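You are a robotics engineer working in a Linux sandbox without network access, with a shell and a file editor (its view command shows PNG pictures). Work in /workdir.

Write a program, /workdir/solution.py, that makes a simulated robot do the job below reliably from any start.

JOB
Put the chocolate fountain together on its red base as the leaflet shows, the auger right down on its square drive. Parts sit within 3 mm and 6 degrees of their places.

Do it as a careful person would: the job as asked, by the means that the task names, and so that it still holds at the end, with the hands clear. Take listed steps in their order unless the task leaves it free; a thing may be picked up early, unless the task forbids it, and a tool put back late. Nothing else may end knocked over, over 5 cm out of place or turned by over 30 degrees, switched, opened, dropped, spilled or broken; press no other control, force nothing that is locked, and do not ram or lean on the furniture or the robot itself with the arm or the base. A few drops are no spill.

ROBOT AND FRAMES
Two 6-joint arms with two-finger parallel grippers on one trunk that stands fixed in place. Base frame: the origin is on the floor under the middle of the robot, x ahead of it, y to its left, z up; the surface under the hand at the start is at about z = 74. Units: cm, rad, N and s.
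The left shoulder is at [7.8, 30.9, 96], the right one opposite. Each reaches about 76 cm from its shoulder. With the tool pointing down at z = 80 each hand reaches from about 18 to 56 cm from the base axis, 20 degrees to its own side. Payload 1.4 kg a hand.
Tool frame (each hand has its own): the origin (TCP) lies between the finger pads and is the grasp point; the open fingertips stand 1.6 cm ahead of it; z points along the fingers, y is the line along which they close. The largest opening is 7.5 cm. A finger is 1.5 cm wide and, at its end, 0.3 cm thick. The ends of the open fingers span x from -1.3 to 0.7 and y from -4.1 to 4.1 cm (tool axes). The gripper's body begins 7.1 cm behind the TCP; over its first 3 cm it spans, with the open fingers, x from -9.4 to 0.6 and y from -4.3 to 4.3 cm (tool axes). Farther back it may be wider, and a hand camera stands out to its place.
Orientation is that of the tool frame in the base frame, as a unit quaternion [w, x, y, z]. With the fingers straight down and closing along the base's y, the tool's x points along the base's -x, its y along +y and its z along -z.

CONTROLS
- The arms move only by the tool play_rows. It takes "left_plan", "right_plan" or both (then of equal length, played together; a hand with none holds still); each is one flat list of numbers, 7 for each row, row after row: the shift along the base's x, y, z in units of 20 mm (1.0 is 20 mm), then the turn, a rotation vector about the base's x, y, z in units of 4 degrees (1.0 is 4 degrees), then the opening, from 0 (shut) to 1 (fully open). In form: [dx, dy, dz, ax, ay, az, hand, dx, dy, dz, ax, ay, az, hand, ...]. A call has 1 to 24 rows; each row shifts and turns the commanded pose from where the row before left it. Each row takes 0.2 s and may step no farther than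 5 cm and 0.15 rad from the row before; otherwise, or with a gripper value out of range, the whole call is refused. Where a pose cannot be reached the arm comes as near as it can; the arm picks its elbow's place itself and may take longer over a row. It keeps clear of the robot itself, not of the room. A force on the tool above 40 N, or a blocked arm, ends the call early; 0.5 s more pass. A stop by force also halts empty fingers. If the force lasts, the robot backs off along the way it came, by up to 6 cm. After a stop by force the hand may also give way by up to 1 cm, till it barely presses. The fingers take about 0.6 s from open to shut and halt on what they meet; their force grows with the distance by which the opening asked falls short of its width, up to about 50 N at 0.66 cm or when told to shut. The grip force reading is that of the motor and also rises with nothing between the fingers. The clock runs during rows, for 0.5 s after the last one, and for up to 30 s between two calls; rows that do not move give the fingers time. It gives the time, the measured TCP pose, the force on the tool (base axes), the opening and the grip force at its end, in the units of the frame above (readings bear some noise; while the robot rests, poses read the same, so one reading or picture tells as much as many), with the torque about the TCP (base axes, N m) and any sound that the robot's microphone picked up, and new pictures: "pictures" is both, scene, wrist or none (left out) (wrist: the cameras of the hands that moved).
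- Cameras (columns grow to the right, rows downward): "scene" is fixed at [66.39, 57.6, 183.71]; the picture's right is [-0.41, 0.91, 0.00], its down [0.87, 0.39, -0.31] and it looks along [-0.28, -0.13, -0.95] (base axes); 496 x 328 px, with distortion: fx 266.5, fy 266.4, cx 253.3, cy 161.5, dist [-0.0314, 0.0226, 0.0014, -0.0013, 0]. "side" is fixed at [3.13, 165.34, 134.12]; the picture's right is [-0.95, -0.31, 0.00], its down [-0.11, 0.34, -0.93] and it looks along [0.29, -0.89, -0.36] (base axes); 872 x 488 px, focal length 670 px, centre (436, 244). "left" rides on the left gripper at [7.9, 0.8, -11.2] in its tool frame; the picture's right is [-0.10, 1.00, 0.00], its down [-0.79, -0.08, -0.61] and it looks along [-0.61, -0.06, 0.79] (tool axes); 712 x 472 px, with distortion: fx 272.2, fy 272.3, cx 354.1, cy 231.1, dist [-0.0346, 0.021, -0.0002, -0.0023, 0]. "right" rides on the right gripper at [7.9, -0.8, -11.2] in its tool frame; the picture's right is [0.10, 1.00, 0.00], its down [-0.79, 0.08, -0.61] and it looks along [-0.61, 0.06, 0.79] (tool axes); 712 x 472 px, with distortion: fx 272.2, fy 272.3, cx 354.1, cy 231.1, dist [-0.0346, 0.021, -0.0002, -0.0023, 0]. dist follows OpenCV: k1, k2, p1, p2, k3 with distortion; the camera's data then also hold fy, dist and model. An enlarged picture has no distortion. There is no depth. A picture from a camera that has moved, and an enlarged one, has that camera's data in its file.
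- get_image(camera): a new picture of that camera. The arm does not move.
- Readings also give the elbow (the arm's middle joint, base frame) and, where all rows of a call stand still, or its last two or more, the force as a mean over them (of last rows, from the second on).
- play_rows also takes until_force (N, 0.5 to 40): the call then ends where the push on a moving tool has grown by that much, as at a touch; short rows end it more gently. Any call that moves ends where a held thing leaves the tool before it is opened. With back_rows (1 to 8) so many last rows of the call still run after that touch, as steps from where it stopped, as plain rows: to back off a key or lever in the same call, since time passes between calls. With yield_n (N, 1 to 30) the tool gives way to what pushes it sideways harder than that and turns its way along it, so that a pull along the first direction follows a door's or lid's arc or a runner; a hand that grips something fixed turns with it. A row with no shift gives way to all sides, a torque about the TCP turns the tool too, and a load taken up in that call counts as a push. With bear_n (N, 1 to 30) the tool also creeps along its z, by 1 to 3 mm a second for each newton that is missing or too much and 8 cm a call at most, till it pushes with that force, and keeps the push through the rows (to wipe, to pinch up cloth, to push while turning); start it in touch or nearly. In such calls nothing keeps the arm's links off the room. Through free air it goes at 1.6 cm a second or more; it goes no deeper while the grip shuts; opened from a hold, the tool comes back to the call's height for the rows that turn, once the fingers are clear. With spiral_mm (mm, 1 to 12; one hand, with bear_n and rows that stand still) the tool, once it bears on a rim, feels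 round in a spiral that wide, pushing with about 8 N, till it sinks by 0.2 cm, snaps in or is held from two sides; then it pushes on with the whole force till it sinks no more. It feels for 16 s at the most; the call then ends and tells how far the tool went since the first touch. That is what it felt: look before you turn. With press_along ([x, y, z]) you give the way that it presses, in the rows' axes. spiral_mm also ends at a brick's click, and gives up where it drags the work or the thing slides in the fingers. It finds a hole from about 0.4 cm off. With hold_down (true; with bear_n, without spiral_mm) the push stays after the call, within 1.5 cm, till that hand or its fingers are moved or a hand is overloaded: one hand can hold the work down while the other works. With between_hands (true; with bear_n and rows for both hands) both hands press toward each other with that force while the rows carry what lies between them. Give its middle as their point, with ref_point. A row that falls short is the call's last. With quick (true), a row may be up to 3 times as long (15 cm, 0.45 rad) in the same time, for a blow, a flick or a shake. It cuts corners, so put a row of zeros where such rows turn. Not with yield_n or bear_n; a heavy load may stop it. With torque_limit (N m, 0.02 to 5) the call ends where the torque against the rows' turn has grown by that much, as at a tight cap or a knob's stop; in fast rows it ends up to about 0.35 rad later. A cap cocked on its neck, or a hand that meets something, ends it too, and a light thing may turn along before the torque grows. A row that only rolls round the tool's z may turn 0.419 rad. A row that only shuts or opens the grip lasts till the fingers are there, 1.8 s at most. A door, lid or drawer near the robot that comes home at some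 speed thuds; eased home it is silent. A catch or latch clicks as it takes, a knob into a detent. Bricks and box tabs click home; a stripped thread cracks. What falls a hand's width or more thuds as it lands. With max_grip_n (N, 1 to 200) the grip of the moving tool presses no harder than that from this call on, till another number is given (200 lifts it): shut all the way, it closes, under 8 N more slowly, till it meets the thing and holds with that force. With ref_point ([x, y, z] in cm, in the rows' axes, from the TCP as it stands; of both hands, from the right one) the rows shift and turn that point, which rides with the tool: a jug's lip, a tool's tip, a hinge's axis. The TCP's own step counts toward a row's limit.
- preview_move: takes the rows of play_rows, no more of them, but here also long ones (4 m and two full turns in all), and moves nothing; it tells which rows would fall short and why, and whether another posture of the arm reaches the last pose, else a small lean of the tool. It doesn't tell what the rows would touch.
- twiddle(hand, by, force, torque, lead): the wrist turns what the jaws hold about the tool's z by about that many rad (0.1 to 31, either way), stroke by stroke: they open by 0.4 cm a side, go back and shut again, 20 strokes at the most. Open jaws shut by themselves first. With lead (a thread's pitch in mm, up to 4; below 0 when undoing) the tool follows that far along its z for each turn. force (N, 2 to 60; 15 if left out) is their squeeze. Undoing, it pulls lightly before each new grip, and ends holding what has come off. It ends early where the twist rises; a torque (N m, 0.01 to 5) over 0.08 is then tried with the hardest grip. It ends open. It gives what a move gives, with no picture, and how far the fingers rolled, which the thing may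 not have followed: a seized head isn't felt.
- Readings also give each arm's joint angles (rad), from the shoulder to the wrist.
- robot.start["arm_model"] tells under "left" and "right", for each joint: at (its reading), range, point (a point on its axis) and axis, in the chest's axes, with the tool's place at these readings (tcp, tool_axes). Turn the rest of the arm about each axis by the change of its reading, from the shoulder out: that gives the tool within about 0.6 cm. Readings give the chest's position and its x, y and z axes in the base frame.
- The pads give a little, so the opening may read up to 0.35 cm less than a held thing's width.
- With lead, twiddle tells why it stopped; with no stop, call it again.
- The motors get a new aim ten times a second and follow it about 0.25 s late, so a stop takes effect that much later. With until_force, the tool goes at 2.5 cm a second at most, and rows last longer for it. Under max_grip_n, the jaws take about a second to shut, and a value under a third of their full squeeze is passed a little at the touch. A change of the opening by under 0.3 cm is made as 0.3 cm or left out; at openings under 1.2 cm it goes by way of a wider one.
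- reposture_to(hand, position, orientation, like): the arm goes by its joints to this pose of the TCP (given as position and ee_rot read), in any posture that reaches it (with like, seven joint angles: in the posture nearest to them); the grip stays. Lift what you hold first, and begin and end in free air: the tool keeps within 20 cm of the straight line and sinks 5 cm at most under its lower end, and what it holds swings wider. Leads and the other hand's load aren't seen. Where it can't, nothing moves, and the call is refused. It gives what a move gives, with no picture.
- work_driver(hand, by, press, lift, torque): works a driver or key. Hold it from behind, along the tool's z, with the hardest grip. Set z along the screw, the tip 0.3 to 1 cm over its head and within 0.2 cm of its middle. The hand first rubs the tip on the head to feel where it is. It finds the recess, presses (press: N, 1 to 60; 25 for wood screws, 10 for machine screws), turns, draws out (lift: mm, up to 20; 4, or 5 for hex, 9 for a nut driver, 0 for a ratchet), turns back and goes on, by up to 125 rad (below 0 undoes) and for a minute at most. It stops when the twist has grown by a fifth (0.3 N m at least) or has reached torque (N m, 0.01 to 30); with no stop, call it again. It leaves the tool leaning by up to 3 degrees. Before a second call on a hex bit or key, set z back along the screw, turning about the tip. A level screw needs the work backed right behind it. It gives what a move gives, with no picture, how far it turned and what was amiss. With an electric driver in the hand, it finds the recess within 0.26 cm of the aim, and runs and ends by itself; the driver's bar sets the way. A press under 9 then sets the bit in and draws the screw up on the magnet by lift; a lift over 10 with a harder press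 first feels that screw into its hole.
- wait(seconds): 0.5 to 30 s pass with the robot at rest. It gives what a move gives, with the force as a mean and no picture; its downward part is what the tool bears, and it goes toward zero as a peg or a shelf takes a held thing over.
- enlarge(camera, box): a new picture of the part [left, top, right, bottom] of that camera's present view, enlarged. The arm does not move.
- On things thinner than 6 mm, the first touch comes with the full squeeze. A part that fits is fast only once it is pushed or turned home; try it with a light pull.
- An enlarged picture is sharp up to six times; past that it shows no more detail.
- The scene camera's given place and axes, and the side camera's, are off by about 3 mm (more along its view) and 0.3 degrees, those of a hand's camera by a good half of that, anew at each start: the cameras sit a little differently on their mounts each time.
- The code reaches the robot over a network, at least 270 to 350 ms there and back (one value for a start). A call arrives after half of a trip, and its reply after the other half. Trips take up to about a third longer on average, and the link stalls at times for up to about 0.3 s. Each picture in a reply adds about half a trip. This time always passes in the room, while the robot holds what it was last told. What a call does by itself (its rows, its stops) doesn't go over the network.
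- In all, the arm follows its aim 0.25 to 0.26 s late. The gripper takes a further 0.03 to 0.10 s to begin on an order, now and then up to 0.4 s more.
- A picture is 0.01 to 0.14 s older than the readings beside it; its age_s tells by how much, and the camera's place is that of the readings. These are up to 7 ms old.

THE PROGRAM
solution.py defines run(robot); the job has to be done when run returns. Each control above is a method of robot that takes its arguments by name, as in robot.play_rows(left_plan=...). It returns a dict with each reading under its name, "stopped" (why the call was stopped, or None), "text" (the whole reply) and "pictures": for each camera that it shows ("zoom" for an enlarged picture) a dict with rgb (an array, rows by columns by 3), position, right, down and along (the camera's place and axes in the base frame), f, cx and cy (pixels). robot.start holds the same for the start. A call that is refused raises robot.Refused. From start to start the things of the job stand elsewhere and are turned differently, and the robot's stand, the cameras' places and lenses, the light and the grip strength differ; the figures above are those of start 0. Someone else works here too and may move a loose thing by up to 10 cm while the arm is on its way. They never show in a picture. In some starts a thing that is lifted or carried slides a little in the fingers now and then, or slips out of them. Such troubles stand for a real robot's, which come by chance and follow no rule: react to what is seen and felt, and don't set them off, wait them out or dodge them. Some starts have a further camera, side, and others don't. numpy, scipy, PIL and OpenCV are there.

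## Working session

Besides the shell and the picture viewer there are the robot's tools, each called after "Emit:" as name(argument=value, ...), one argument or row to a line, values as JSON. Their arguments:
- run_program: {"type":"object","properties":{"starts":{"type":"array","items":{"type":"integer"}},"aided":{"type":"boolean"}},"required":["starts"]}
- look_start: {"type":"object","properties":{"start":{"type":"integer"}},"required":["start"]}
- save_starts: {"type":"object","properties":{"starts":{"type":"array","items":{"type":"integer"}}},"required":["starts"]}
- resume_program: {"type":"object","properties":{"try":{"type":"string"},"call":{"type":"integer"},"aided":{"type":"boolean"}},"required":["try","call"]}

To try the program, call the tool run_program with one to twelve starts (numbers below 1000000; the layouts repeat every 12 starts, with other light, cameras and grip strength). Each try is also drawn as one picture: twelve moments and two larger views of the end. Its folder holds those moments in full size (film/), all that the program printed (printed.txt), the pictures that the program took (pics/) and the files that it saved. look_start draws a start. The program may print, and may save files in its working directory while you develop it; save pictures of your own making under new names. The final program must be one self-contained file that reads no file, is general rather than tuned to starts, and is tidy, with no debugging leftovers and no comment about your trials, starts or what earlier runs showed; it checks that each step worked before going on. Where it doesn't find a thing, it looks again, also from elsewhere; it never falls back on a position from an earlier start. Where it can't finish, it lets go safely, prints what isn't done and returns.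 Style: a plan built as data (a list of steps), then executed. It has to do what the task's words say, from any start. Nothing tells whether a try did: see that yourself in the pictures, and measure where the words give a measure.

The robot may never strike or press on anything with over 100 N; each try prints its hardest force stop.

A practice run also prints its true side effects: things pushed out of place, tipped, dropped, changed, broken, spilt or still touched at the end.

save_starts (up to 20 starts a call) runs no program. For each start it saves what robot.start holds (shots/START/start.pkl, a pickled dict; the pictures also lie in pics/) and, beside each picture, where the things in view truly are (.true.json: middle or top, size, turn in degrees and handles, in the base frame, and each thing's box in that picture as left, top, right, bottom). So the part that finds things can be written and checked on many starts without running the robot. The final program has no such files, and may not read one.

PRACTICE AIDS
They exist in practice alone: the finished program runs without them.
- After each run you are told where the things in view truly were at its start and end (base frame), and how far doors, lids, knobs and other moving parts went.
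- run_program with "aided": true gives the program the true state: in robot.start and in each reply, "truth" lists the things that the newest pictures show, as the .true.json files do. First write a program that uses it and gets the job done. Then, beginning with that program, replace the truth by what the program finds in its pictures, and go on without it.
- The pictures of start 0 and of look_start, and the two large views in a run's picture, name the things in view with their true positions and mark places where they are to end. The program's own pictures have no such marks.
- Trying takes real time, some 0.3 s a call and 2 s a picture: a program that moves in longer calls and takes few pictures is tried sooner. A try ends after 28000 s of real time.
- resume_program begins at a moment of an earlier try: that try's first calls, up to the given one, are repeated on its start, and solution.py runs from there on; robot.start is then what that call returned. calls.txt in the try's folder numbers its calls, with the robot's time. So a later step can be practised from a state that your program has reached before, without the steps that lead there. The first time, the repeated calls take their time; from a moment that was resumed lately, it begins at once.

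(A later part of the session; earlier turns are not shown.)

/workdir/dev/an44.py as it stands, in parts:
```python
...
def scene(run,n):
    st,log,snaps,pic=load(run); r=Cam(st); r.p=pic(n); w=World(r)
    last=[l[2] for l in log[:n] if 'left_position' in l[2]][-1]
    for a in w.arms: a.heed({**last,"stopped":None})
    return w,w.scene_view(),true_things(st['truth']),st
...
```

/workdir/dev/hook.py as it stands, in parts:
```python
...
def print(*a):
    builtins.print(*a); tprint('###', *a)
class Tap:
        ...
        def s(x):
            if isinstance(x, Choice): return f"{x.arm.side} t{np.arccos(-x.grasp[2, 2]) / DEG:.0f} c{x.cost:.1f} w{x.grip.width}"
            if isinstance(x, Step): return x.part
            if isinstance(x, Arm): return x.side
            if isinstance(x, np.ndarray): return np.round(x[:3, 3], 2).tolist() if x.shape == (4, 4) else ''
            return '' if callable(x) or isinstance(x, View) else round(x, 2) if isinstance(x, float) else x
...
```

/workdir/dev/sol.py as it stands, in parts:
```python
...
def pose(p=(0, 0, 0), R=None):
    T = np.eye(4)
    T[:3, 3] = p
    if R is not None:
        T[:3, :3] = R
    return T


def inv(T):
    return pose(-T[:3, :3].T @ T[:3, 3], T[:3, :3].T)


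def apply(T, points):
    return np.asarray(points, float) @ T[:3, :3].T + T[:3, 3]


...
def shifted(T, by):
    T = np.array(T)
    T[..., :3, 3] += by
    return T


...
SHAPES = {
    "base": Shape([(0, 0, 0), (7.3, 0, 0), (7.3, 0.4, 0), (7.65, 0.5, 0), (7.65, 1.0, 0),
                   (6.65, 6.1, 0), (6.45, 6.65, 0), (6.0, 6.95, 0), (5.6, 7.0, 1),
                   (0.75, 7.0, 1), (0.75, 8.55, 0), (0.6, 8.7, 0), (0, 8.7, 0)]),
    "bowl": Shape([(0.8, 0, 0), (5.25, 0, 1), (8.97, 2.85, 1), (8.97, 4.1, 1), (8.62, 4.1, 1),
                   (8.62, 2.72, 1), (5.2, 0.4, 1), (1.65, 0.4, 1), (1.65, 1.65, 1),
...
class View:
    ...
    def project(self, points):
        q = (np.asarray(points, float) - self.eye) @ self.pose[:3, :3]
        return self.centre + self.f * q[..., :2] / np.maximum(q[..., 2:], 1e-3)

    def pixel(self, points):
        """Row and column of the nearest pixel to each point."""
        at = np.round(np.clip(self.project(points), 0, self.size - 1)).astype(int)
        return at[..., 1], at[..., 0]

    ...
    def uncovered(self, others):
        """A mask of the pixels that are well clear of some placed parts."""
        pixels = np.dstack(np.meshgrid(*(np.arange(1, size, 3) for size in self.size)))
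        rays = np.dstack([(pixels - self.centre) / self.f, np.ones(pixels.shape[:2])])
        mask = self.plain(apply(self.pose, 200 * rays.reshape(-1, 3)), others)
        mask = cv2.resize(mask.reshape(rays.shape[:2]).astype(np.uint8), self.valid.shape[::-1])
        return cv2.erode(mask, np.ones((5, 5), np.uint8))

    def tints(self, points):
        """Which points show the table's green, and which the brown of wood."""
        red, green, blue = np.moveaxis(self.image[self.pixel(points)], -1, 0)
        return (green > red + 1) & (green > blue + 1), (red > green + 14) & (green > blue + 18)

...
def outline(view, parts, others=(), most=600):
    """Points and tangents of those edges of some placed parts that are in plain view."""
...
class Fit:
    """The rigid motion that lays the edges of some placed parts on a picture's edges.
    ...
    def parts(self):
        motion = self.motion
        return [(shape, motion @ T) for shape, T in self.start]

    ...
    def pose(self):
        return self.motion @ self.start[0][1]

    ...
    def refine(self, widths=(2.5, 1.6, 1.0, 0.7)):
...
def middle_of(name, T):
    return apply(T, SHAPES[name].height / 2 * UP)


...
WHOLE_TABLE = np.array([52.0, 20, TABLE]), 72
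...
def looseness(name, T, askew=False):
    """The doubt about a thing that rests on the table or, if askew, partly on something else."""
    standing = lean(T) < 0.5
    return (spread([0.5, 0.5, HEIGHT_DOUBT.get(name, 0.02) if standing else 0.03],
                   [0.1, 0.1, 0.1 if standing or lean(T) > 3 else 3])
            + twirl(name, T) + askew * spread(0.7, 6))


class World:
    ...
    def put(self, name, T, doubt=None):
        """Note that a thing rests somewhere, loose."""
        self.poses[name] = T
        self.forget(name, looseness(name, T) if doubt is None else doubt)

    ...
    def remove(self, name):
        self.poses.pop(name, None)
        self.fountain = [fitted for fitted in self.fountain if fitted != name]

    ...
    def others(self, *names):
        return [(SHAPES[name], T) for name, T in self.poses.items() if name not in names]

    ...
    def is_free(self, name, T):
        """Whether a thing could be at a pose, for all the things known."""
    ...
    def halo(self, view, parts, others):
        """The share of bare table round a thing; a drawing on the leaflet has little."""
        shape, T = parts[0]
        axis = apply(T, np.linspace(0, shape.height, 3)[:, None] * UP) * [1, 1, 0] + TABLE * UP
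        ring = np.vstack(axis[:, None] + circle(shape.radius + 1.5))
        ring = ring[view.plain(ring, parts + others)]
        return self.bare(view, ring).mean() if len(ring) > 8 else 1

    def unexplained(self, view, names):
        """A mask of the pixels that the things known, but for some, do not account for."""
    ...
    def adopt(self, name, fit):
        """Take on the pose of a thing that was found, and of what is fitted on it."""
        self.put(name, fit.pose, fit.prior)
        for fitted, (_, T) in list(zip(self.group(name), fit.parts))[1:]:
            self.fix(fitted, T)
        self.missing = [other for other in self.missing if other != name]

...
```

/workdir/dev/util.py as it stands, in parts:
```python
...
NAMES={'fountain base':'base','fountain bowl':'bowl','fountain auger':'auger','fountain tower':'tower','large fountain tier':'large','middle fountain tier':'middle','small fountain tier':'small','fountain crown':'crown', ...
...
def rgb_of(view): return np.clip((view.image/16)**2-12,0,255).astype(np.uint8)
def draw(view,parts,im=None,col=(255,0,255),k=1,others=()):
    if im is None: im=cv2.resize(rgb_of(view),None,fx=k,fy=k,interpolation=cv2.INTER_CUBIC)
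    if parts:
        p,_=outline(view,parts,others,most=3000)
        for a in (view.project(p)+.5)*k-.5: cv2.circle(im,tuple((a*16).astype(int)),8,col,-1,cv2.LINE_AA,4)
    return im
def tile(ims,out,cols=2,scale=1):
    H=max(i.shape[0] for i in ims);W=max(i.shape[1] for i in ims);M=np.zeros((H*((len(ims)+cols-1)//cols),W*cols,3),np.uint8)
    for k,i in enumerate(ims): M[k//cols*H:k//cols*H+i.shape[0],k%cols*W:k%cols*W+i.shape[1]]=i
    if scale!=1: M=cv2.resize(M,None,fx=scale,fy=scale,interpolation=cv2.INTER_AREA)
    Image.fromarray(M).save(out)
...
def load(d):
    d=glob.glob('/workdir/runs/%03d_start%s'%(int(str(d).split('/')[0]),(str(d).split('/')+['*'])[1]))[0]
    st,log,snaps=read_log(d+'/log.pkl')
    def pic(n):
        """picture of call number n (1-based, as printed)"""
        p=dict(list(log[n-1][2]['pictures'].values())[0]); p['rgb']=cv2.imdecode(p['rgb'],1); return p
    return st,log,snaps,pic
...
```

```bash
cd /workdir; grep -m12 "hunt" runs/023_start176/trace.txt | cut -c1-200; grep -m12 "hunt" runs/020_start52/trace.txt | cut -c1-200; cd dev; cat > an60.py <<'EOF'
from an44 import *
ims=[]
for run,name in (('23/176','auger'),('20/52','tower'),('23/94','tower')):
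    w,v,P,st=scene(run,5); log=load(run)[1]; tr={NAMES[t['name']]:t for t in st['truth']+log[4][2]['truth'] if t['name'] in NAMES}
    for n in list(w.missing):
        true=np.array(tr[n]['centre'][:2])
        place=(w.poses['board'][:3,3],14) if n=='auger' else WHOLE_TABLE
        leads=next(w.leads(n,v,*place))
        d=[np.linalg.norm(middle_of(n,f.pose)[:2]-true) for f in leads]
        if n==name:
            print(run,n,true,[middle_of(n,f.pose)[:2].round(1) for f in leads])
            im=draw(v,[],k=5)
            for f in leads: im=draw(v,f.parts,im,k=5)
            c=(v.project(np.r_[true,78])*5).astype(int); ims.append(im[max(c[1]-250,0):c[1]+250,max(c[0]-250,0):c[0]+250]); break
        hit=[i for i,x in enumerate(d) if x<1.6]
        if hit: w.adopt(n,leads[hit[0]])
tile(ims,'/tmp/a.png',3)
EOF
python3 an60.py
```

```text
  hunt 6 base True 2.1s [(48, 9, 0.96)] err[0.35, 0.19, -0.01] tilt 0.0/0
  hunt 7 bowl True 2.2s [(66, 30, 0.81)] err[0.24, 0.21, -0.06] tilt 0.0/0
  hunt 8 large True 2.1s [(55, -17, 0.9)] err[0.41, 0.22, -0.01] tilt 0.0/0
  hunt 9 middle True 2.5s [(25, -22, 0.83)] err[0.39, 0.21, -0.01] tilt 0.1/0
  hunt 10 small True 3.4s [(69, 3, 0.89)] err[0.34, 0.22, -0.0] tilt 0.0/0
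  hunt 11 board True 3.0s [(32, -5, 0.95)] err[0.38, 0.24, 0.05] tilt 0.0/0 yaw 180
  hunt 21 auger True 38.2s [(28, -6, 0.58), (36, -3, 0.25), (31, -17, 0.33), (37, -2, 0.29), (33, -15, 0.22), (40, -3, 0.21), (26, -10, 0.29), (20, -5, 0.31), (43, -2, 0.19), (34, -5, 0.2)] err[0.35, 
  hunt 27 tower True 34.4s [(76, 19, 0.28), (36, -1, 0.23), (32, -19, 0.28), (31, -16, 0.24), (75, -8, 0.21), (31, -17, 0.77)] err[0.46, 0.23, 0.03] tilt 94.4/94
  hunt 28 crown True 3.8s [(80, 20, 0.92)] err[0.27, 0.26, 0.05] tilt 0.0/0
  hunt 128 auger True 29.9s [(28, -6, 0.71), (28, -6, 0.45)] err[0.35, -0.05, 0.05] tilt 0.0/0 yaw 0
  hunt 292 middle True 1.5s [(16, -24, 0.8)] err[0.32, -0.03, -0.04] tilt 0.0/0
  hunt 303 middle False 6.3s [(16, -24, 0.46), (19, -23, 0.14), (19, -21, 0.2), (28, -11, 0.09), (21, -15, 0.12)] 
  hunt 6 base True 2.4s [(39, 45, 0.88)] err[0.38, -0.33, -0.01] tilt 0.1/0
  hunt 7 bowl True 3.2s [(33, 70, 0.62)] err[0.45, -0.5, -0.06] tilt 0.1/0
  hunt 8 large True 3.1s [(42, 28, 0.82)] err[0.35, -0.37, -0.01] tilt 0.1/0
  hunt 9 middle True 3.1s [(57, 10, 0.88)] err[0.28, -0.33, -0.01] tilt 0.0/0
  hunt 10 small True 2.9s [(58, 55, 0.9)] err[0.34, -0.43, -0.01] tilt 0.0/0
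  hunt 11 board True 2.2s [(30, 21, 0.86)] err[0.4, -0.28, 0.05] tilt 0.0/0 yaw 180
  hunt 17 auger True 18.9s [(30, 17, 0.66), (29, 15, 0.33), (27, 12, 0.39), (30, 18, 0.36), (22, 9, 0.31), (24, 8, 0.22)] err[0.64, 0.04, -0.01] tilt 0.1/0 yaw -140
  hunt 27 tower False 32.5s [(31, 23, 0.4), (29, 20, 0.46), (60, 70, 0.42), (88, -16, 0.18), (32, 28, 0.29), (76, -21, 0.26), (97, -22, 0.3), (73, -21, 0.25), (92, -20, 0.27), (66, -21, 0.2)] 
  hunt 28 crown True 2.6s [(59, 71, 0.89)] err[0.35, -0.52, 0.04] tilt 0.0/0
  hunt 32 tower True 3.3s [(31, 22, 0.46), (30, 22, 0.85)] err[0.29, -0.3, -0.07] tilt 0.2/0
23/176 auger [27.2 -6.2] [array([38.2, -2.8]), array([ 30.4, -12.9]), array([ 32.5, -16.8]), array([34.9, -3.6]), array([34.3,  0.2])]
20/52 tower [30.1 22.1] [array([28.1, 19.7]), array([59.7, 69.5]), array([ 88.5, -15.1]), array([ 89.3, -17.9]), array([37.7, 62.1])]
23/94 tower [41. 17.] [array([ 16.3, -49.8]), array([ 15.8, -47. ]), array([41.7, 17.6]), array([39.1, 17.7]), array([84.6,  0.3])]
```

View /tmp/a.png

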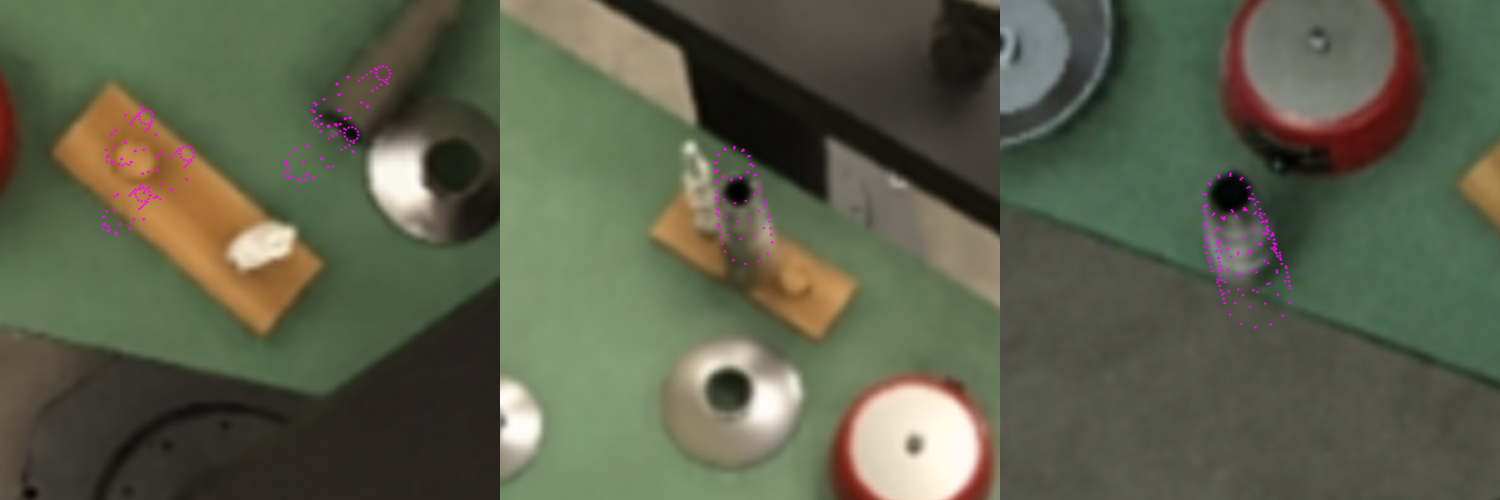

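```bash
cd /workdir/dev; cat > an61.py <<'EOF'
from an44 import *
run,name=sys.argv[1:3]
w,v,P,st=scene(run,5); log=load(run)[1]; tr={NAMES[t['name']]:t for t in st['truth']+log[4][2]['truth'] if t['name'] in NAMES}
print('eye',v.eye)
for n in list(w.missing):
    true=np.array(tr[n]['centre'][:2])
    place=(w.poses['board'][:3,3],14) if n=='auger' else WHOLE_TABLE
    seeds=[]; _s=sol.scan
    def sc(view,maps,parts,spots):
        r=_s(view,maps,parts,spots); seeds.extend((s,shifted(parts[0][1],sh)) for s,sh in r); sc.maps=maps; sc.spots=spots; return r
    sol.scan=sc
    leads=next(w.leads(n,v,*place)); sol.scan=_s
    d=[np.linalg.norm(middle_of(n,f.pose)[:2]-true) for f in leads]
    if n==name:
        seeds.sort(key=lambda s:-s[0]); dd=[np.linalg.norm(middle_of(n,T)[:2]-true) for s,T in seeds]
        print([(i,round(seeds[i][0],2),round(dd[i],1)) for i in range(len(dd)) if dd[i]<2][:6],[(round(s,2),T[:2,3].round()) for s,T in seeds[:10]])
        for i in [i for i in range(len(dd)) if dd[i]<2][:3]:
            f=Fit(v,[(SHAPES[n],seeds[i][1])],looseness(n,seeds[i][1]),w.others(n)).refine(); print(f.pose[:3,3],f.merit,f.support,f.count,w.halo(v,f.parts,f.others),w.is_free(n,f.pose))
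        for f in leads: f.refine(); print('lead',f.pose[:3,3],f.merit,f.count,w.halo(v,f.parts,f.others))
        m=cv2.resize((sc.maps.max(0)*255).astype(np.uint8),None,fx=2,fy=2); m=np.dstack([m]*3)
        for p in v.project(sc.spots)*2: m[int(p[1]),int(p[0])]=(255,0,0)
        tile([draw(v,[],k=2),m],'/tmp/a.png',2,.8); break
    hit=[i for i,x in enumerate(d) if x<1.6]
    if hit: w.adopt(n,leads[hit[0]])
EOF
python3 an61.py 23/176 auger
```

```text
eye [ 31.23  16.78 191.83]
[(0, np.float32(0.54), np.float64(1.1)), (1, np.float32(0.54), np.float64(0.9)), (2, np.float32(0.53), np.float64(1.1)), (3, np.float32(0.52), np.float64(2.0)), (4, np.float32(0.52), np.float64(1.1)), (5, np.float32(0.52), np.float64(1.1))] [(np.float32(0.54), array([28., -5.])), (np.float32(0.54), array([27., -5.])), (np.float32(0.53), array([28., -5.])), (np.float32(0.52), array([28., -4.])), (np.float32(0.52), array([28., -5.])), (np.float32(0.52), array([28., -5.])), (np.float32(0.52), array([28., -4.])), (np.float32(0.52), array([27., -5.])), (np.float32(0.51), array([28., -5.])), (np.float32(0.49), array([28., -5.]))]
[27.98 -5.01 75.  ] 0.4038071327051848 0.40521872332044334 55 1 True
[26.99 -5.04 75.  ] 0.4825387427779041 0.48365333456341725 53 1 True
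[27.83 -4.78 75.  ] 0.45499679163831724 0.4587168267513321 54 1 True
lead [38.24 -2.73 75.  ] 0.49130535511630213 57 1
lead [ 30.42 -12.81  75.  ] 0.454841351400574 58 1.0
lead [ 32.31 -16.76  75.  ] 0.37397144768078744 59 0.9090909090909091
lead [34.89 -3.58 75.  ] 0.447727469142957 51 1
lead [34.3  0.2 75. ] 0.4175506125771327 53 1.0
```

```bash
cd /workdir/dev; cat > an62.py <<'EOF'
from an44 import *
import pickle
runs={}
for d in sorted(glob.glob('/workdir/runs/01[5-9]_start*')+glob.glob('/workdir/runs/02*_start*')):
    b=os.path.basename(d); runs[int(b.split('start')[1])]=f"{int(b[:3])}/{b.split('start')[1]}"
runs=[runs[k] for k in sorted(runs)][int(sys.argv[1])::2]
out=[]
for run in runs:
  try:
    w,v,P,st=scene(run,5); log=load(run)[1]; tr={NAMES[t['name']]:t for t in st['truth']+log[4][2]['truth'] if t['name'] in NAMES}
  except Exception as e: print(run,'skip'); continue
  for n in list(w.missing):
    if n not in tr: continue
    true=np.array(tr[n]['centre'][:2])
    place=(w.poses['board'][:3,3],14) if n=='auger' and 'board' in w.poses else WHOLE_TABLE
    seeds=[]; _s=sol.scan; fits=[]; _r=Fit.refine
    def sc(view,maps,parts,spots):
        r=_s(view,maps,parts,spots); seeds.extend((s,shifted(parts[0][1],sh)) for s,sh in r); return r
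    def rf(f,*a,**k): fits.append(f); return _r(f,*a,**k)
    sol.scan=sc; Fit.refine=rf
    g=w.leads(n,v,*place); leads=next(g)
    if n=='tower' and tr[n]['tilt']>45: fits.clear(); seeds.clear(); leads=next(g)
    sol.scan=_s; Fit.refine=_r
    clear=w.unexplained(v,[n]); rows=[]
    S=np.array([T for s,T in seeds]) if seeds else None
    for f in fits:
        if not f.count: continue
        s=seeds[np.abs(S-f.start[0][1]).sum((1,2)).argmin()][0] if seeds else 0
        p=outline(v,f.parts)[0]; own=apply(inv(f.pose),p)
        body=apply(f.pose,own*([.6,.6,1]))
        gr,wd=v.tints(body)
        rows.append([s,f.merit,w.halo(v,f.parts,f.others),clear[v.pixel(p)].mean(),gr.mean(),wd.mean(),np.linalg.norm(middle_of(n,f.pose)[:2]-true),*middle_of(n,f.pose)[:2],f.count])
    out.append((run,n,np.array(rows)))
    ok=[(np.linalg.norm(middle_of(n,f.pose)[:2]-true),i) for i,f in enumerate(fits) if f.count]
    if ok and min(ok)[0]<1.8:
        f=fits[min(ok)[1]]; w.adopt(n,f)
    elif n in P: w.put(n,P[n]); w.missing.remove(n)
  pickle.dump(out,open(f'/tmp/feat{sys.argv[1]}.pkl','wb'))
print('done',len(runs))
EOF
export OMP_NUM_THREADS=1; (timeout 570 python3 an62.py 0 > /tmp/s1.txt 2>&1 &) ; timeout 570 python3 an62.py 1 > /tmp/s2.txt 2>&1; sleep 5; cat /tmp/s1.txt /tmp/s2.txt
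```

```text
done 41
```

```bash
cd /workdir/dev; sleep 20; cat /tmp/s1.txt; cat > an63.py <<'EOF'
import pickle, numpy as np, collections
np.set_printoptions(suppress=True,precision=2,linewidth=200)
D=pickle.load(open('/tmp/feat0.pkl','rb'))+pickle.load(open('/tmp/feat1.pkl','rb'))
print(len(D))
for n in 'base bowl large middle small board auger tower crown'.split():
    T=np.array([r[r[:,6].argmin()] for _,m,r in D if m==n and len(r) and r[:,6].min()<1.6]); F=np.vstack([r[r[:,6]>4] for _,m,r in D if m==n and len(r)])
    print(n,len(T),sum(m==n for _,m,r in D),'true',np.percentile(T[:,:6],[3,50,97],axis=0).T.tolist().__repr__()[:0],np.percentile(T[:,:6],3,axis=0),np.median(T[:,:6],0),np.percentile(T[:,:6],97,axis=0),'| false',np.median(F[:,:6],0) if len(F) else '')
def ranks(wt):
    out=collections.defaultdict(list)
    for run,n,r in D:
        if not len(r) or r[:,6].min()>=1.6: out[n].append((99,run)); continue
        s=r[:,:6]@wt; o=np.argsort(-s); kept=[]
        for i in o:
            if all(np.hypot(*(r[i,7:9]-r[k,7:9]))>2.5 for k in kept): kept.append(i)
        h=[j for j,k in enumerate(kept) if r[k,6]<1.6]
        out[n].append((h[0] if h else 50,run))
    return out
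for wt in ([0,1,.35,.15,0,0],[1,1,.35,.15,0,0],[1,1,.5,.15,-.3,-.3],[.5,1,.5,.15,-.3,-.3],[1,1,.7,.15,-.5,-.5],[1,1,.7,0,-.5,-.5],[0,1,.35,.15,-.3,-.3],[0,1,.5,.15,-.3,-.3]):
    o=ranks(np.array(wt)); print(wt)
    for n,l in o.items():
        b=[x for x in l if x[0]>0]
        if b: print('   ',n,len(b),[x for x in b if x[0]>1])
EOF
python3 an63.py
```

```text
done 42
747
base 80 83 true  [0.75 0.79 0.8  1.   0.   0.  ] [0.82 0.87 0.92 1.   0.   0.  ] [0.87 0.95 1.   1.   0.39 0.  ] | false [0.39 0.37 0.72 1.   0.14 0.  ]
bowl 82 83 true  [0.68 0.67 0.89 1.   0.   0.  ] [0.76 0.76 1.   1.   0.   0.  ] [0.83 0.83 1.   1.   0.3  0.  ] | false [0.32 0.28 0.88 1.   0.48 0.  ]
large 80 83 true  [0.73 0.64 0.92 1.   0.19 0.  ] [0.8  0.71 1.   1.   0.39 0.  ] [0.84 0.76 1.   1.   0.76 0.  ] | false [0.36 0.31 0.83 1.   0.39 0.  ]
middle 80 83 true  [0.71 0.64 0.83 1.   0.17 0.  ] [0.77 0.7  1.   1.   0.44 0.  ] [0.82 0.75 1.   1.   0.76 0.  ] | false [0.38 0.33 0.91 1.   0.22 0.  ]
small 80 83 true  [0.66 0.63 1.   1.   0.05 0.  ] [0.74 0.71 1.   1.   0.42 0.  ] [0.79 0.77 1.   1.   0.88 0.  ] | false [0.37 0.34 0.82 1.   0.17 0.  ]
board 82 83 true  [0.   0.8  0.59 1.   0.   0.61] [0.   0.93 0.75 1.   0.   0.9 ] [0.   0.97 1.   1.   0.05 0.94] | false [0.   0.26 0.83 1.   0.45 0.47]
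auger 79 83 true  [0.37 0.46 1.   0.55 0.   0.  ] [0.54 0.72 1.   0.75 0.08 0.04] [0.62 0.81 1.   0.91 0.5  0.35] | false [0.3  0.37 1.   0.57 0.44 0.  ]
tower 79 83 true  [0.42 0.5  0.6  0.41 0.   0.  ] [0.58 0.61 1.   0.93 0.14 0.  ] [0.75 0.72 1.   1.   0.76 0.28] | false [0.38 0.4  0.89 0.84 0.29 0.  ]
crown 81 83 true  [0.58 0.65 0.9  1.   0.13 0.  ] [0.66 0.74 1.   1.   0.43 0.  ] [0.77 0.85 1.   1.   0.87 0.  ] | false [0.33 0.35 1.   0.64 0.21 0.  ]
[0, 1, 0.35, 0.15, 0, 0]
    base 3 [(99, '22/81'), (99, '20/53'), (99, '22/75')]
    bowl 1 [(99, '22/81')]
    large 3 [(99, '22/81'), (99, '20/53'), (99, '22/75')]
    middle 3 [(99, '22/81'), (99, '20/53'), (99, '22/75')]
    small 3 [(99, '22/81'), (99, '20/53'), (99, '22/75')]
    board 1 [(99, '20/53')]
    auger 9 [(99, '21/67'), (99, '22/72'), (6, '23/176'), (99, '18/31'), (3, '19/42'), (99, '20/53'), (6, '22/79')]
    tower 20 [(5, '17/8'), (99, '20/52'), (2, '23/94'), (3, '18/128'), (7, '20/152'), (5, '18/34'), (2, '19/36'), (99, '19/40'), (99, '22/51'), (2, '21/62'), (2, '21/66'), (8, '19/140'), (99, '21/164')]
    crown 3 [(99, '22/81'), (99, '20/53')]
[1, 1, 0.35, 0.15, 0, 0]
    base 3 [(99, '22/81'), (99, '20/53'), (99, '22/75')]
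    bowl 1 [(99, '22/81')]
    large 3 [(99, '22/81'), (99, '20/53'), (99, '22/75')]
    middle 3 [(99, '22/81'), (99, '20/53'), (99, '22/75')]
    small 3 [(99, '22/81'), (99, '20/53'), (99, '22/75')]
    board 1 [(99, '20/53')]
    auger 8 [(99, '21/67'), (99, '22/72'), (50, '22/74'), (99, '18/31'), (99, '20/53'), (2, '22/79')]
    tower 14 [(7, '17/8'), (99, '20/52'), (2, '23/94'), (3, '18/128'), (8, '20/152'), (99, '19/40'), (99, '22/51'), (2, '21/66'), (11, '19/140'), (99, '21/164')]
    crown 3 [(99, '22/81'), (99, '20/53'), (50, '23/84')]
[1, 1, 0.5, 0.15, -0.3, -0.3]
    base 3 [(99, '22/81'), (99, '20/53'), (99, '22/75')]
    bowl 1 [(99, '22/81')]
    large 3 [(99, '22/81'), (99, '20/53'), (99, '22/75')]
    middle 3 [(99, '22/81'), (99, '20/53'), (99, '22/75')]
    small 3 [(99, '22/81'), (99, '20/53'), (99, '22/75')]
    board 1 [(99, '20/53')]
    auger 6 [(99, '21/67'), (99, '22/72'), (50, '22/74'), (99, '18/31'), (99, '20/53'), (2, '22/79')]
    tower 13 [(6, '17/8'), (99, '20/52'), (2, '23/94'), (7, '20/152'), (99, '19/40'), (99, '22/51'), (2, '21/64'), (11, '19/140'), (99, '21/164')]
    crown 3 [(99, '22/81'), (99, '20/53'), (2, '23/84')]
[0.5, 1, 0.5, 0.15, -0.3, -0.3]
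    base 3 [(99, '22/81'), (99, '20/53'), (99, '22/75')]
    bowl 1 [(99, '22/81')]
    large 3 [(99, '22/81'), (99, '20/53'), (99, '22/75')]
    middle 3 [(99, '22/81'), (99, '20/53'), (99, '22/75')]
    small 3 [(99, '22/81'), (99, '20/53'), (99, '22/75')]
    board 1 [(99, '20/53')]
    auger 7 [(99, '21/67'), (99, '22/72'), (99, '18/31'), (99, '20/53'), (2, '22/79')]
    tower 14 [(5, '17/8'), (99, '20/52'), (2, '23/94'), (6, '20/152'), (2, '18/34'), (99, '19/40'), (99, '22/51'), (2, '21/64'), (10, '19/140'), (99, '21/164')]
    crown 3 [(99, '22/81'), (99, '20/53'), (2, '23/84')]
[1, 1, 0.7, 0.15, -0.5, -0.5]
    base 3 [(99, '22/81'), (99, '20/53'), (99, '22/75')]
    bowl 1 [(99, '22/81')]
    large 3 [(99, '22/81'), (99, '20/53'), (99, '22/75')]
    middle 3 [(99, '22/81'), (99, '20/53'), (99, '22/75')]
    small 3 [(99, '22/81'), (99, '20/53'), (99, '22/75')]
    board 1 [(99, '20/53')]
    auger 6 [(99, '21/67'), (99, '22/72'), (50, '22/74'), (99, '18/31'), (99, '20/53')]
    tower 15 [(3, '17/8'), (99, '20/52'), (2, '23/94'), (5, '20/152'), (99, '19/40'), (99, '22/51'), (2, '21/64'), (11, '19/140'), (99, '21/164')]
    crown 3 [(99, '22/81'), (99, '20/53'), (2, '23/84')]
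[1, 1, 0.7, 0, -0.5, -0.5]
    base 3 [(99, '22/81'), (99, '20/53'), (99, '22/75')]
    bowl 1 [(99, '22/81')]
    large 3 [(99, '22/81'), (99, '20/53'), (99, '22/75')]
    middle 3 [(99, '22/81'), (99, '20/53'), (99, '22/75')]
    small 3 [(99, '22/81'), (99, '20/53'), (99, '22/75')]
    board 1 [(99, '20/53')]
    auger 7 [(99, '21/67'), (99, '22/72'), (50, '22/74'), (99, '18/31'), (99, '20/53')]
    tower 14 [(3, '17/8'), (99, '20/52'), (2, '23/94'), (6, '20/152'), (4, '18/34'), (99, '19/40'), (99, '22/51'), (11, '19/140'), (99, '21/164')]
    crown 3 [(99, '22/81'), (99, '20/53'), (2, '23/84')]
[0, 1, 0.35, 0.15, -0.3, -0.3]
    base 3 [(99, '22/81'), (99, '20/53'), (99, '22/75')]
    bowl 1 [(99, '22/81')]
    large 3 [(99, '22/81'), (99, '20/53'), (99, '22/75')]
    middle 3 [(99, '22/81'), (99, '20/53'), (99, '22/75')]
    small 3 [(99, '22/81'), (99, '20/53'), (99, '22/75')]
    board 1 [(99, '20/53')]
    auger 9 [(99, '21/67'), (99, '22/72'), (2, '23/176'), (99, '18/31'), (99, '20/53'), (5, '22/79')]
    tower 20 [(4, '17/8'), (3, '18/24'), (3, '18/35'), (99, '20/52'), (2, '23/94'), (4, '20/152'), (2, '18/34'), (3, '19/36'), (99, '19/40'), (99, '22/51'), (2, '21/62'), (5, '23/84'), (7, '19/140'), (99, '21/164')]
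    crown 3 [(99, '22/81'), (99, '20/53'), (3, '23/84')]
[0, 1, 0.5, 0.15, -0.3, -0.3]
    base 3 [(99, '22/81'), (99, '20/53'), (99, '22/75')]
    bowl 1 [(99, '22/81')]
    large 3 [(99, '22/81'), (99, '20/53'), (99, '22/75')]
    middle 3 [(99, '22/81'), (99, '20/53'), (99, '22/75')]
    small 3 [(99, '22/81'), (99, '20/53'), (99, '22/75')]
    board 1 [(99, '20/53')]
    auger 9 [(99, '21/67'), (99, '22/72'), (99, '18/31'), (99, '20/53'), (5, '22/79')]
    tower 20 [(3, '17/8'), (2, '18/24'), (2, '18/35'), (99, '20/52'), (3, '23/94'), (4, '20/152'), (5, '18/34'), (4, '19/36'), (99, '19/40'), (99, '22/51'), (2, '21/62'), (5, '23/84'), (7, '19/140'), (99, '21/164')]
    crown 3 [(99, '22/81'), (99, '20/53'), (2, '23/84')]
```

```bash
cd /workdir; for r in 022_start81 020_start53 022_start75 021_start67 022_start72 018_start31; do echo $r; grep -m9 "hunt" runs/$r/trace.txt | cut -c1-150; done; cd dev; cat > an64.py <<'EOF'
from an44 import *
ims=[]
for run in '22/81 20/53 22/75 21/67 22/72 18/31'.split():
    w,v,P,st=scene(run,5); im=rgb_of(v).copy(); ims.append(im.copy()); m=v.uncovered([])==0; im[m]=im[m]//2+np.uint8([100,0,100]); ims.append(im); print(run,v.eye)
tile(ims,'/tmp/a.png',4,.8)
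EOF
python3 an64.py
```

```text
022_start81
  hunt 6 base True 2.1s [(42, 46, 0.91)] err[1.09, -1.19, -0.0] tilt 0.1/0
  hunt 11 bowl True 6.9s [(40, 77, 0.6), (78, 50, 0.2), (77, 49, 0.17), (56, 26, 0.15), (53, 29, 0.14)] err[1.31, -1.32, -0.07] tilt 0.2/0
  hunt 12 large True 2.2s [(54, 27, 0.83)] err[1.05, -1.32, 0.0] tilt 0.1/0
  hunt 13 middle True 1.9s [(54, 8, 0.84)] err[0.93, -1.33, 0.0] tilt 0.1/0
  hunt 14 small True 2.0s [(60, 49, 0.9)] err[1.14, -1.41, -0.0] tilt 0.1/0
  hunt 15 board True 2.0s [(34, 20, 0.82)] err[0.91, -1.17, 0.06] tilt 0.1/0 yaw 179
  hunt 21 auger True 16.3s [(34, 15, 0.68), (33, 26, 0.24), (34, 24, 0.26), (32, 27, 0.23), (33, 19, 0.26), (34, 32, 0.24)] err[0.84, -1.13, -0.0] til
  hunt 22 tower True 2.4s [(32, 22, 0.77)] err[1.07, -1.11, -0.82] tilt 0.2/0
  hunt 23 crown True 2.3s [(59, 77, 0.82)] err[1.31, -1.47, 0.05] tilt 0.0/0
020_start53
  hunt 6 base True 2.2s [(51, 5, 0.75)] err[0.05, -1.62, 0.02] tilt 0.1/0
  hunt 7 bowl True 2.4s [(64, 24, 0.76)] err[0.06, -1.48, -0.05] tilt 0.0/0
  hunt 8 large True 2.3s [(50, -21, 0.7)] err[0.07, -1.87, 0.01] tilt 0.0/0
  hunt 9 middle True 2.2s [(30, -29, 0.72)] err[-0.07, -2.0, 0.01] tilt 0.1/0
  hunt 10 small True 2.4s [(72, 7, 0.79)] err[0.13, -1.64, 0.01] tilt 0.1/0
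  hunt 11 board True 1.7s [(29, -8, 0.65)] err[-0.06, -1.63, 0.06] tilt 0.1/0 yaw -180
  hunt 21 auger True 24.0s [(25, -11, 0.56), (26, -6, 0.27), (34, -4, 0.22), (31, -6, 0.15), (37, 8, 0.29), (21, -19, 0.24), (19, -11, 0.18), (39, 12,
  hunt 22 tower True 3.0s [(37, 10, 0.77)] err[-0.1, -1.63, -0.32] tilt 0.3/0
  hunt 23 crown True 2.6s [(60, -6, 0.85)] err[0.08, -1.74, 0.06] tilt 0.1/0
022_start75
  hunt 6 base True 1.8s [(53, 5, 0.84)] err[1.1, -0.78, -0.0] tilt 0.1/0
  hunt 7 bowl True 2.2s [(68, 25, 0.7)] err[1.12, -0.77, -0.06] tilt 0.1/0
  hunt 8 large True 2.0s [(43, -16, 0.87)] err[1.23, -0.8, -0.01] tilt 0.1/0
  hunt 9 middle True 2.1s [(36, -37, 0.91)] err[1.23, -0.75, -0.0] tilt 0.1/0
  hunt 10 small True 2.4s [(67, -8, 0.9)] err[1.13, -0.83, -0.0] tilt 0.1/0
  hunt 11 board True 1.8s [(31, -3, 0.91)] err[1.19, -0.69, 0.05] tilt 0.1/0 yaw -180
  hunt 21 auger True 18.1s [(27, -6, 0.61), (35, 1, 0.23), (23, -13, 0.18), (19, -17, 0.16), (24, -12, 0.15), (22, -15, 0.3), (23, -15, 0.25), (34, 1,
  hunt 22 tower True 2.7s [(44, 16, 0.81)] err[1.12, -0.91, -0.31] tilt 0.3/0
  hunt 23 crown True 2.3s [(74, 3, 0.93)] err[1.12, -0.78, 0.05] tilt 0.0/0
021_start67
  hunt 6 base True 2.4s [(50, 9, 0.95)] err[-0.94, 0.53, -0.0] tilt 0.1/0
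  hunt 7 bowl True 2.7s [(65, 30, 0.8)] err[-0.83, 0.5, -0.06] tilt 0.1/0
  hunt 8 large True 3.0s [(45, -18, 0.87)] err[-1.12, 0.64, -0.0] tilt 0.0/0
  hunt 9 middle True 3.0s [(30, -31, 0.92)] err[-1.15, 0.75, -0.0] tilt 0.1/0
  hunt 10 small True 2.5s [(68, 0, 0.91)] err[-1.08, 0.51, -0.0] tilt 0.1/0
  hunt 11 board True 2.3s [(28, -1, 0.93)] err[-1.06, 0.72, 0.05] tilt 0.0/0 yaw 179
  hunt 21 auger True 23.9s [(25, -5, 0.55), (31, 3, 0.31), (35, -8, 0.39), (25, -5, 0.53), (32, 8, 0.22), (34, 4, 0.2), (24, -6, 0.23), (22, -8, 0.21)
  hunt 22 tower True 3.1s [(35, -10, 0.84)] err[-1.09, 0.75, 0.22] tilt 0.2/0
  hunt 23 crown True 3.5s [(79, 20, 0.9)] err[-1.0, 0.44, 0.05] tilt 0.0/0
022_start72
  hunt 6 base True 1.9s [(38, 52, 0.95)] err[-0.04, 0.53, -0.01] tilt 0.0/0
  hunt 7 bowl True 2.1s [(36, 73, 0.84)] err[0.07, 0.57, -0.06] tilt 0.0/0
  hunt 8 large True 1.9s [(40, 35, 0.91)] err[-0.23, 0.59, -0.01] tilt 0.1/0
  hunt 9 middle True 1.9s [(49, 15, 0.83)] err[-0.3, 0.54, -0.01] tilt 0.1/0
  hunt 10 small True 2.3s [(58, 50, 0.9)] err[-0.09, 0.44, -0.0] tilt 0.1/0
  hunt 11 board True 1.8s [(27, 29, 0.91)] err[-0.25, 0.65, 0.05] tilt 0.0/0 yaw -180
  hunt 17 auger True 13.8s [(27, 24, 0.66), (23, 36, 0.19), (28, 19, 0.2), (26, 23, 0.19), (23, 40, 0.27), (27, 34, 0.25)] err[-0.26, 0.46, -0.0] tilt
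  hunt 18 tower True 2.7s [(23, 53, 0.74)] err[-0.04, 0.64, 0.15] tilt 0.1/0
  hunt 19 crown True 2.3s [(52, 84, 0.93)] err[0.18, 0.58, 0.05] tilt 0.0/0
018_start31
  hunt 6 base True 2.3s [([51.0, 9.0], np.float64(0.97))] err[0.49, 0.27, 0.0] tilt 0.1/0
  hunt 7 bowl True 2.2s [([66.0, 29.0], np.float64(0.77))] err[0.61, 0.25, -0.05] tilt 0.0/0
  hunt 8 large True 2.0s [([46.0, -19.0], np.float64(0.87))] err[0.34, 0.37, -0.0] tilt 0.0/0
  hunt 9 middle True 2.3s [([31.0, -31.0], np.float64(0.9))] err[0.3, 0.5, -0.0] tilt 0.1/0
  hunt 10 small True 2.5s [([69.0, -0.0], np.float64(0.9))] err[0.43, 0.23, -0.0] tilt 0.0/0
  hunt 11 board True 3.0s [([30.0, -2.0], np.float64(0.93))] err[0.43, 0.5, 0.06] tilt 0.0/0 yaw 179
  hunt 17 auger True 23.4s [([26.0, -5.0], np.float64(0.69)), ([37.0, -10.0], np.float64(0.36)), ([26.0, -5.0], np.float64(0.65)), ([39.0, 5.0], np.fl
  hunt 18 tower True 2.9s [([37.0, -10.0], np.float64(0.76))] err[0.33, 0.47, 0.04] tilt 0.2/0
  hunt 19 crown True 4.0s [([80.0, 20.0], np.float64(0.87))] err[0.53, 0.18, 0.05] tilt 0.0/0
22/81 [  8.94  28.95 196.91]
20/53 [ 46.77  43.32 192.36]
22/75 [ 58.73  64.64 223.23]
21/67 [ 19.44  31.05 224.4 ]
22/72 [ 24.25  49.18 188.99]
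18/31 [ 27.64  21.14 191.61]
```

View /tmp/a.png

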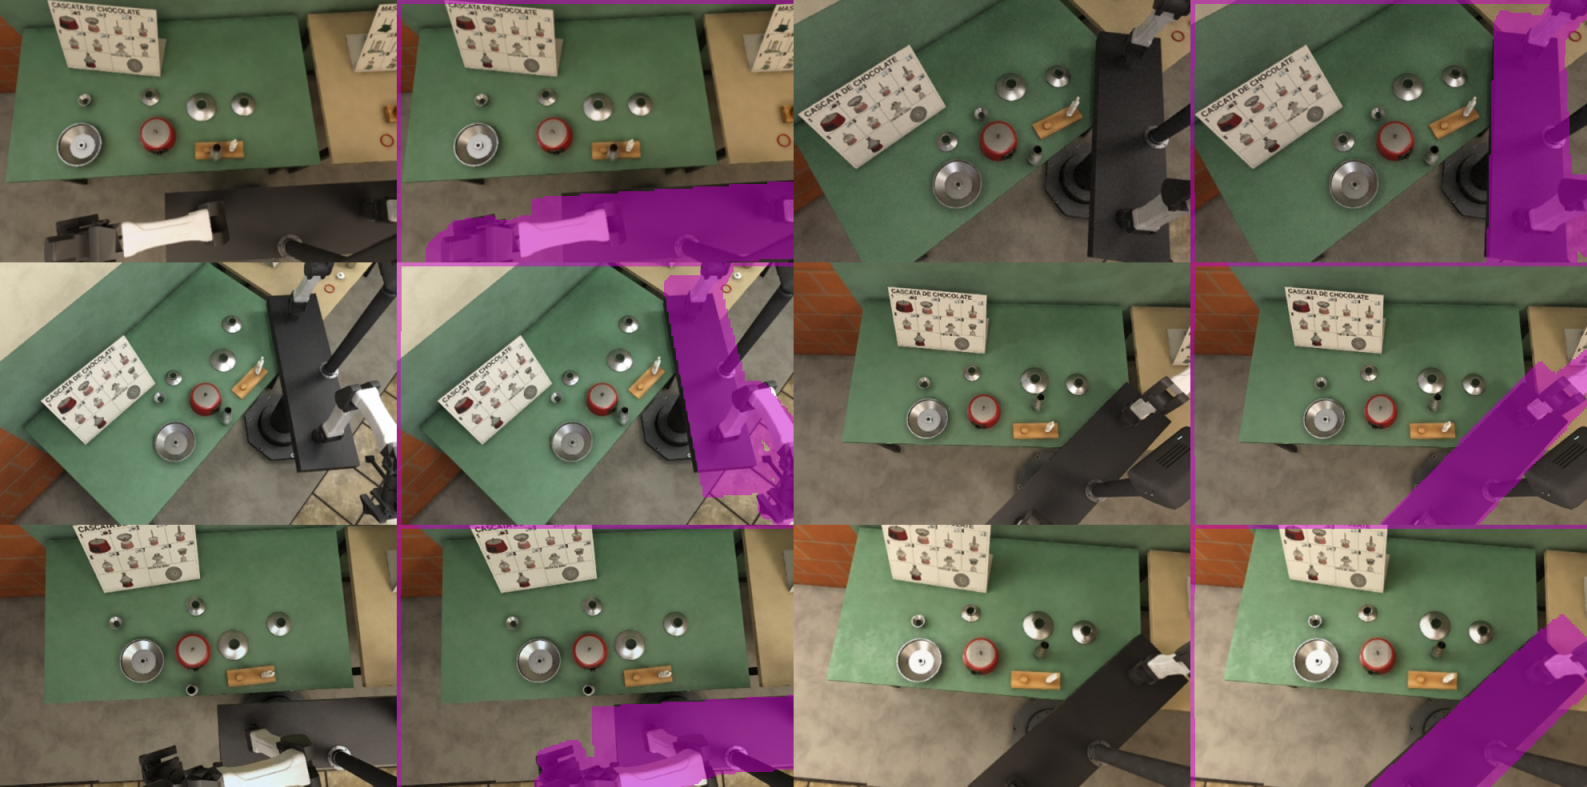

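```bash
cd /workdir/dev; cat > an63.py <<'EOF'
import pickle, numpy as np, collections, itertools
np.set_printoptions(suppress=True,precision=2,linewidth=200)
D=pickle.load(open('/tmp/feat0.pkl','rb'))+pickle.load(open('/tmp/feat1.pkl','rb'))
thr={run:1.3+r[:,6].min() for run,n,r in D if n=='base'}
def ranks(wt):
    out=collections.defaultdict(list)
    for run,n,r in D:
        if not len(r) or r[:,6].min()>=thr[run]: out[n].append((99,run)); continue
        s=r[:,:6]@wt; o=np.argsort(-s); kept=[]
        for i in o:
            if all(np.hypot(*(r[i,7:9]-r[k,7:9]))>2.5 for k in kept): kept.append(i)
        h=[j for j,k in enumerate(kept) if r[k,6]<thr[run]]
        out[n].append((h[0] if h else 50,run))
    return out
for wt in ([0,1,.35,.15,0,0],[1,1,.35,.15,0,0],[1,1,.5,.15,0,0],[1,1,.7,.15,0,0],[1,1,.5,0,0,0],[1,1,.5,.15,-.3,-.3],[.5,1,.35,.15,0,0]):
    o=ranks(np.array(wt)); print(wt)
    for n,l in o.items():
        b=[x for x in l if x[0]>0]
        if b: print('   ',n,len(b),[x for x in b if x[0]>1])
for run,n,r in D:
    if n=='tower' and run in ('17/8','19/140','20/152','20/52','19/40'):
        o=np.argsort(-(r[:,:6]@[1,1,.5,.15,0,0])); print(run); print(r[o[:5]]); print(r[r[:,6]<3.5])
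EOF
python3 an63.py
```

```text
[0, 1, 0.35, 0.15, 0, 0]
    auger 7 [(3, '21/67'), (6, '23/176'), (5, '18/31'), (3, '19/42'), (6, '22/79')]
    tower 20 [(5, '17/8'), (99, '20/52'), (2, '23/94'), (3, '18/128'), (7, '20/152'), (5, '18/34'), (2, '19/36'), (99, '22/51'), (2, '21/62'), (2, '21/66'), (8, '19/140'), (99, '21/164')]
    crown 1 []
[1, 1, 0.35, 0.15, 0, 0]
    auger 5 [(4, '21/67'), (50, '22/74'), (2, '22/79')]
    tower 13 [(7, '17/8'), (99, '20/52'), (2, '23/94'), (3, '18/128'), (8, '20/152'), (99, '22/51'), (2, '21/66'), (11, '19/140'), (99, '21/164')]
[1, 1, 0.5, 0.15, 0, 0]
    auger 5 [(3, '21/67'), (50, '22/74'), (2, '22/79')]
    tower 16 [(6, '17/8'), (99, '20/52'), (2, '23/94'), (3, '18/128'), (8, '20/152'), (99, '22/51'), (11, '19/140'), (99, '21/164')]
[1, 1, 0.7, 0.15, 0, 0]
    auger 5 [(3, '21/67'), (50, '22/74'), (2, '22/79')]
    tower 16 [(5, '17/8'), (99, '20/52'), (2, '23/94'), (2, '18/128'), (8, '20/152'), (2, '18/34'), (99, '22/51'), (10, '19/140'), (99, '21/164')]
[1, 1, 0.5, 0, 0, 0]
    auger 4 [(4, '21/67'), (50, '22/74'), (2, '19/42'), (2, '22/79')]
    tower 14 [(6, '17/8'), (99, '20/52'), (2, '23/94'), (3, '18/128'), (8, '20/152'), (99, '22/51'), (11, '19/140'), (99, '21/164')]
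[1, 1, 0.5, 0.15, -0.3, -0.3]
    auger 3 [(4, '21/67'), (50, '22/74'), (2, '22/79')]
    tower 12 [(6, '17/8'), (99, '20/52'), (2, '23/94'), (7, '20/152'), (99, '22/51'), (2, '21/64'), (11, '19/140'), (99, '21/164')]
    crown 1 [(2, '23/84')]
[0.5, 1, 0.35, 0.15, 0, 0]
    auger 5 [(3, '21/67'), (50, '22/74'), (2, '19/42'), (5, '22/79')]
    tower 15 [(6, '17/8'), (99, '20/52'), (2, '23/94'), (3, '18/128'), (8, '20/152'), (99, '22/51'), (2, '21/66'), (10, '19/140'), (99, '21/164')]
17/8
[[  0.45   0.68   1.     0.89   0.78   0.    20.05  13.38 -20.71  37.  ]
 [  0.54   0.6    1.     0.83   0.94   0.    22.71  13.34 -35.49  35.  ]
 [  0.51   0.61   1.     0.86   0.92   0.    21.07  13.34 -31.63  36.  ]
 [  0.46   0.63   1.     0.81   0.81   0.    20.08  13.33 -27.79  37.  ]
 [  0.47   0.62   0.93   0.84   0.38   0.    22.89  13.37 -12.7   37.  ]]
[[  0.47   0.46   1.     0.93   0.69   0.     1.42  33.2  -22.89  90.  ]
 [  0.46   0.51   1.     0.94   0.56   0.     1.15  33.32 -23.17  71.  ]]
20/52
[[  0.72   0.51   0.91   1.     0.17   0.    55.91  59.69  69.54  76.  ]
 [  0.32   0.58   1.     0.5    0.47   0.     3.1   28.14  19.7   66.  ]
 [  0.59   0.46   0.5    1.     0.16   0.    66.12  70.66  74.32  76.  ]
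 [  0.34   0.45   1.     1.     0.73   0.    69.22  88.49 -15.08  74.  ]
 [  0.33   0.44   1.     1.     0.7    0.    71.42  89.27 -17.89  74.  ]]
[[ 0.32  0.58  1.    0.5   0.47  0.    3.1  28.14 19.7  66.  ]]
20/152
[[  0.6    0.63   0.93   0.81   0.98   0.    24.42  13.42 -38.76  42.  ]
 [  0.58   0.56   1.     0.91   0.95   0.    21.53  13.44 -33.07  43.  ]
 [  0.51   0.65   0.93   0.88   0.58   0.    19.81  13.4  -22.21  43.  ]
 [  0.63   0.49   1.     0.88   0.75   0.    20.9   13.43 -31.37  32.  ]
 [  0.51   0.59   1.     0.88   0.51   0.    19.81  13.41 -26.46  43.  ]]
[[  0.42   0.5    1.     0.91   0.46   0.     0.74  33.74 -24.67  73.  ]
 [  0.41   0.47   0.92   0.87   0.49   0.     0.8   33.86 -24.55  92.  ]]
19/40
[[  0.53   0.61   1.     0.73   0.     0.1    1.89  28.79  23.47  77.  ]
 [  0.51   0.59   1.     1.     0.76   0.    52.16  55.16  67.85  78.  ]
 [  0.49   0.53   1.     0.73   0.     1.     5.55  27.55  27.03  79.  ]
 [  0.45   0.58   0.75   0.7    0.     0.    36.84  16.45 -12.12  53.  ]
 [  0.45   0.53   0.7    1.     0.11   0.    66.13  68.61  75.87  76.  ]]
[[ 0.53  0.61  1.    0.73  0.    0.1   1.89 28.79 23.47 77.  ]]
19/140
[[  0.52   0.71   1.     0.82   1.     0.    24.01  13.03 -37.48  39.  ]
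 [  0.45   0.69   1.     0.8    0.85   0.    20.23  13.04 -26.87  40.  ]
 [  0.49   0.67   0.93   0.82   0.97   0.    21.1   13.05 -30.89  39.  ]
 [  0.56   0.49   1.     0.83   0.93   0.    20.04  13.06 -24.69  29.  ]
 [  0.44   0.64   0.93   0.72   0.9    0.    26.25  12.9  -41.06  39.  ]]
[[  0.4    0.46   0.88   0.92   0.62   0.     1.39  33.75 -23.08  66.  ]]
```

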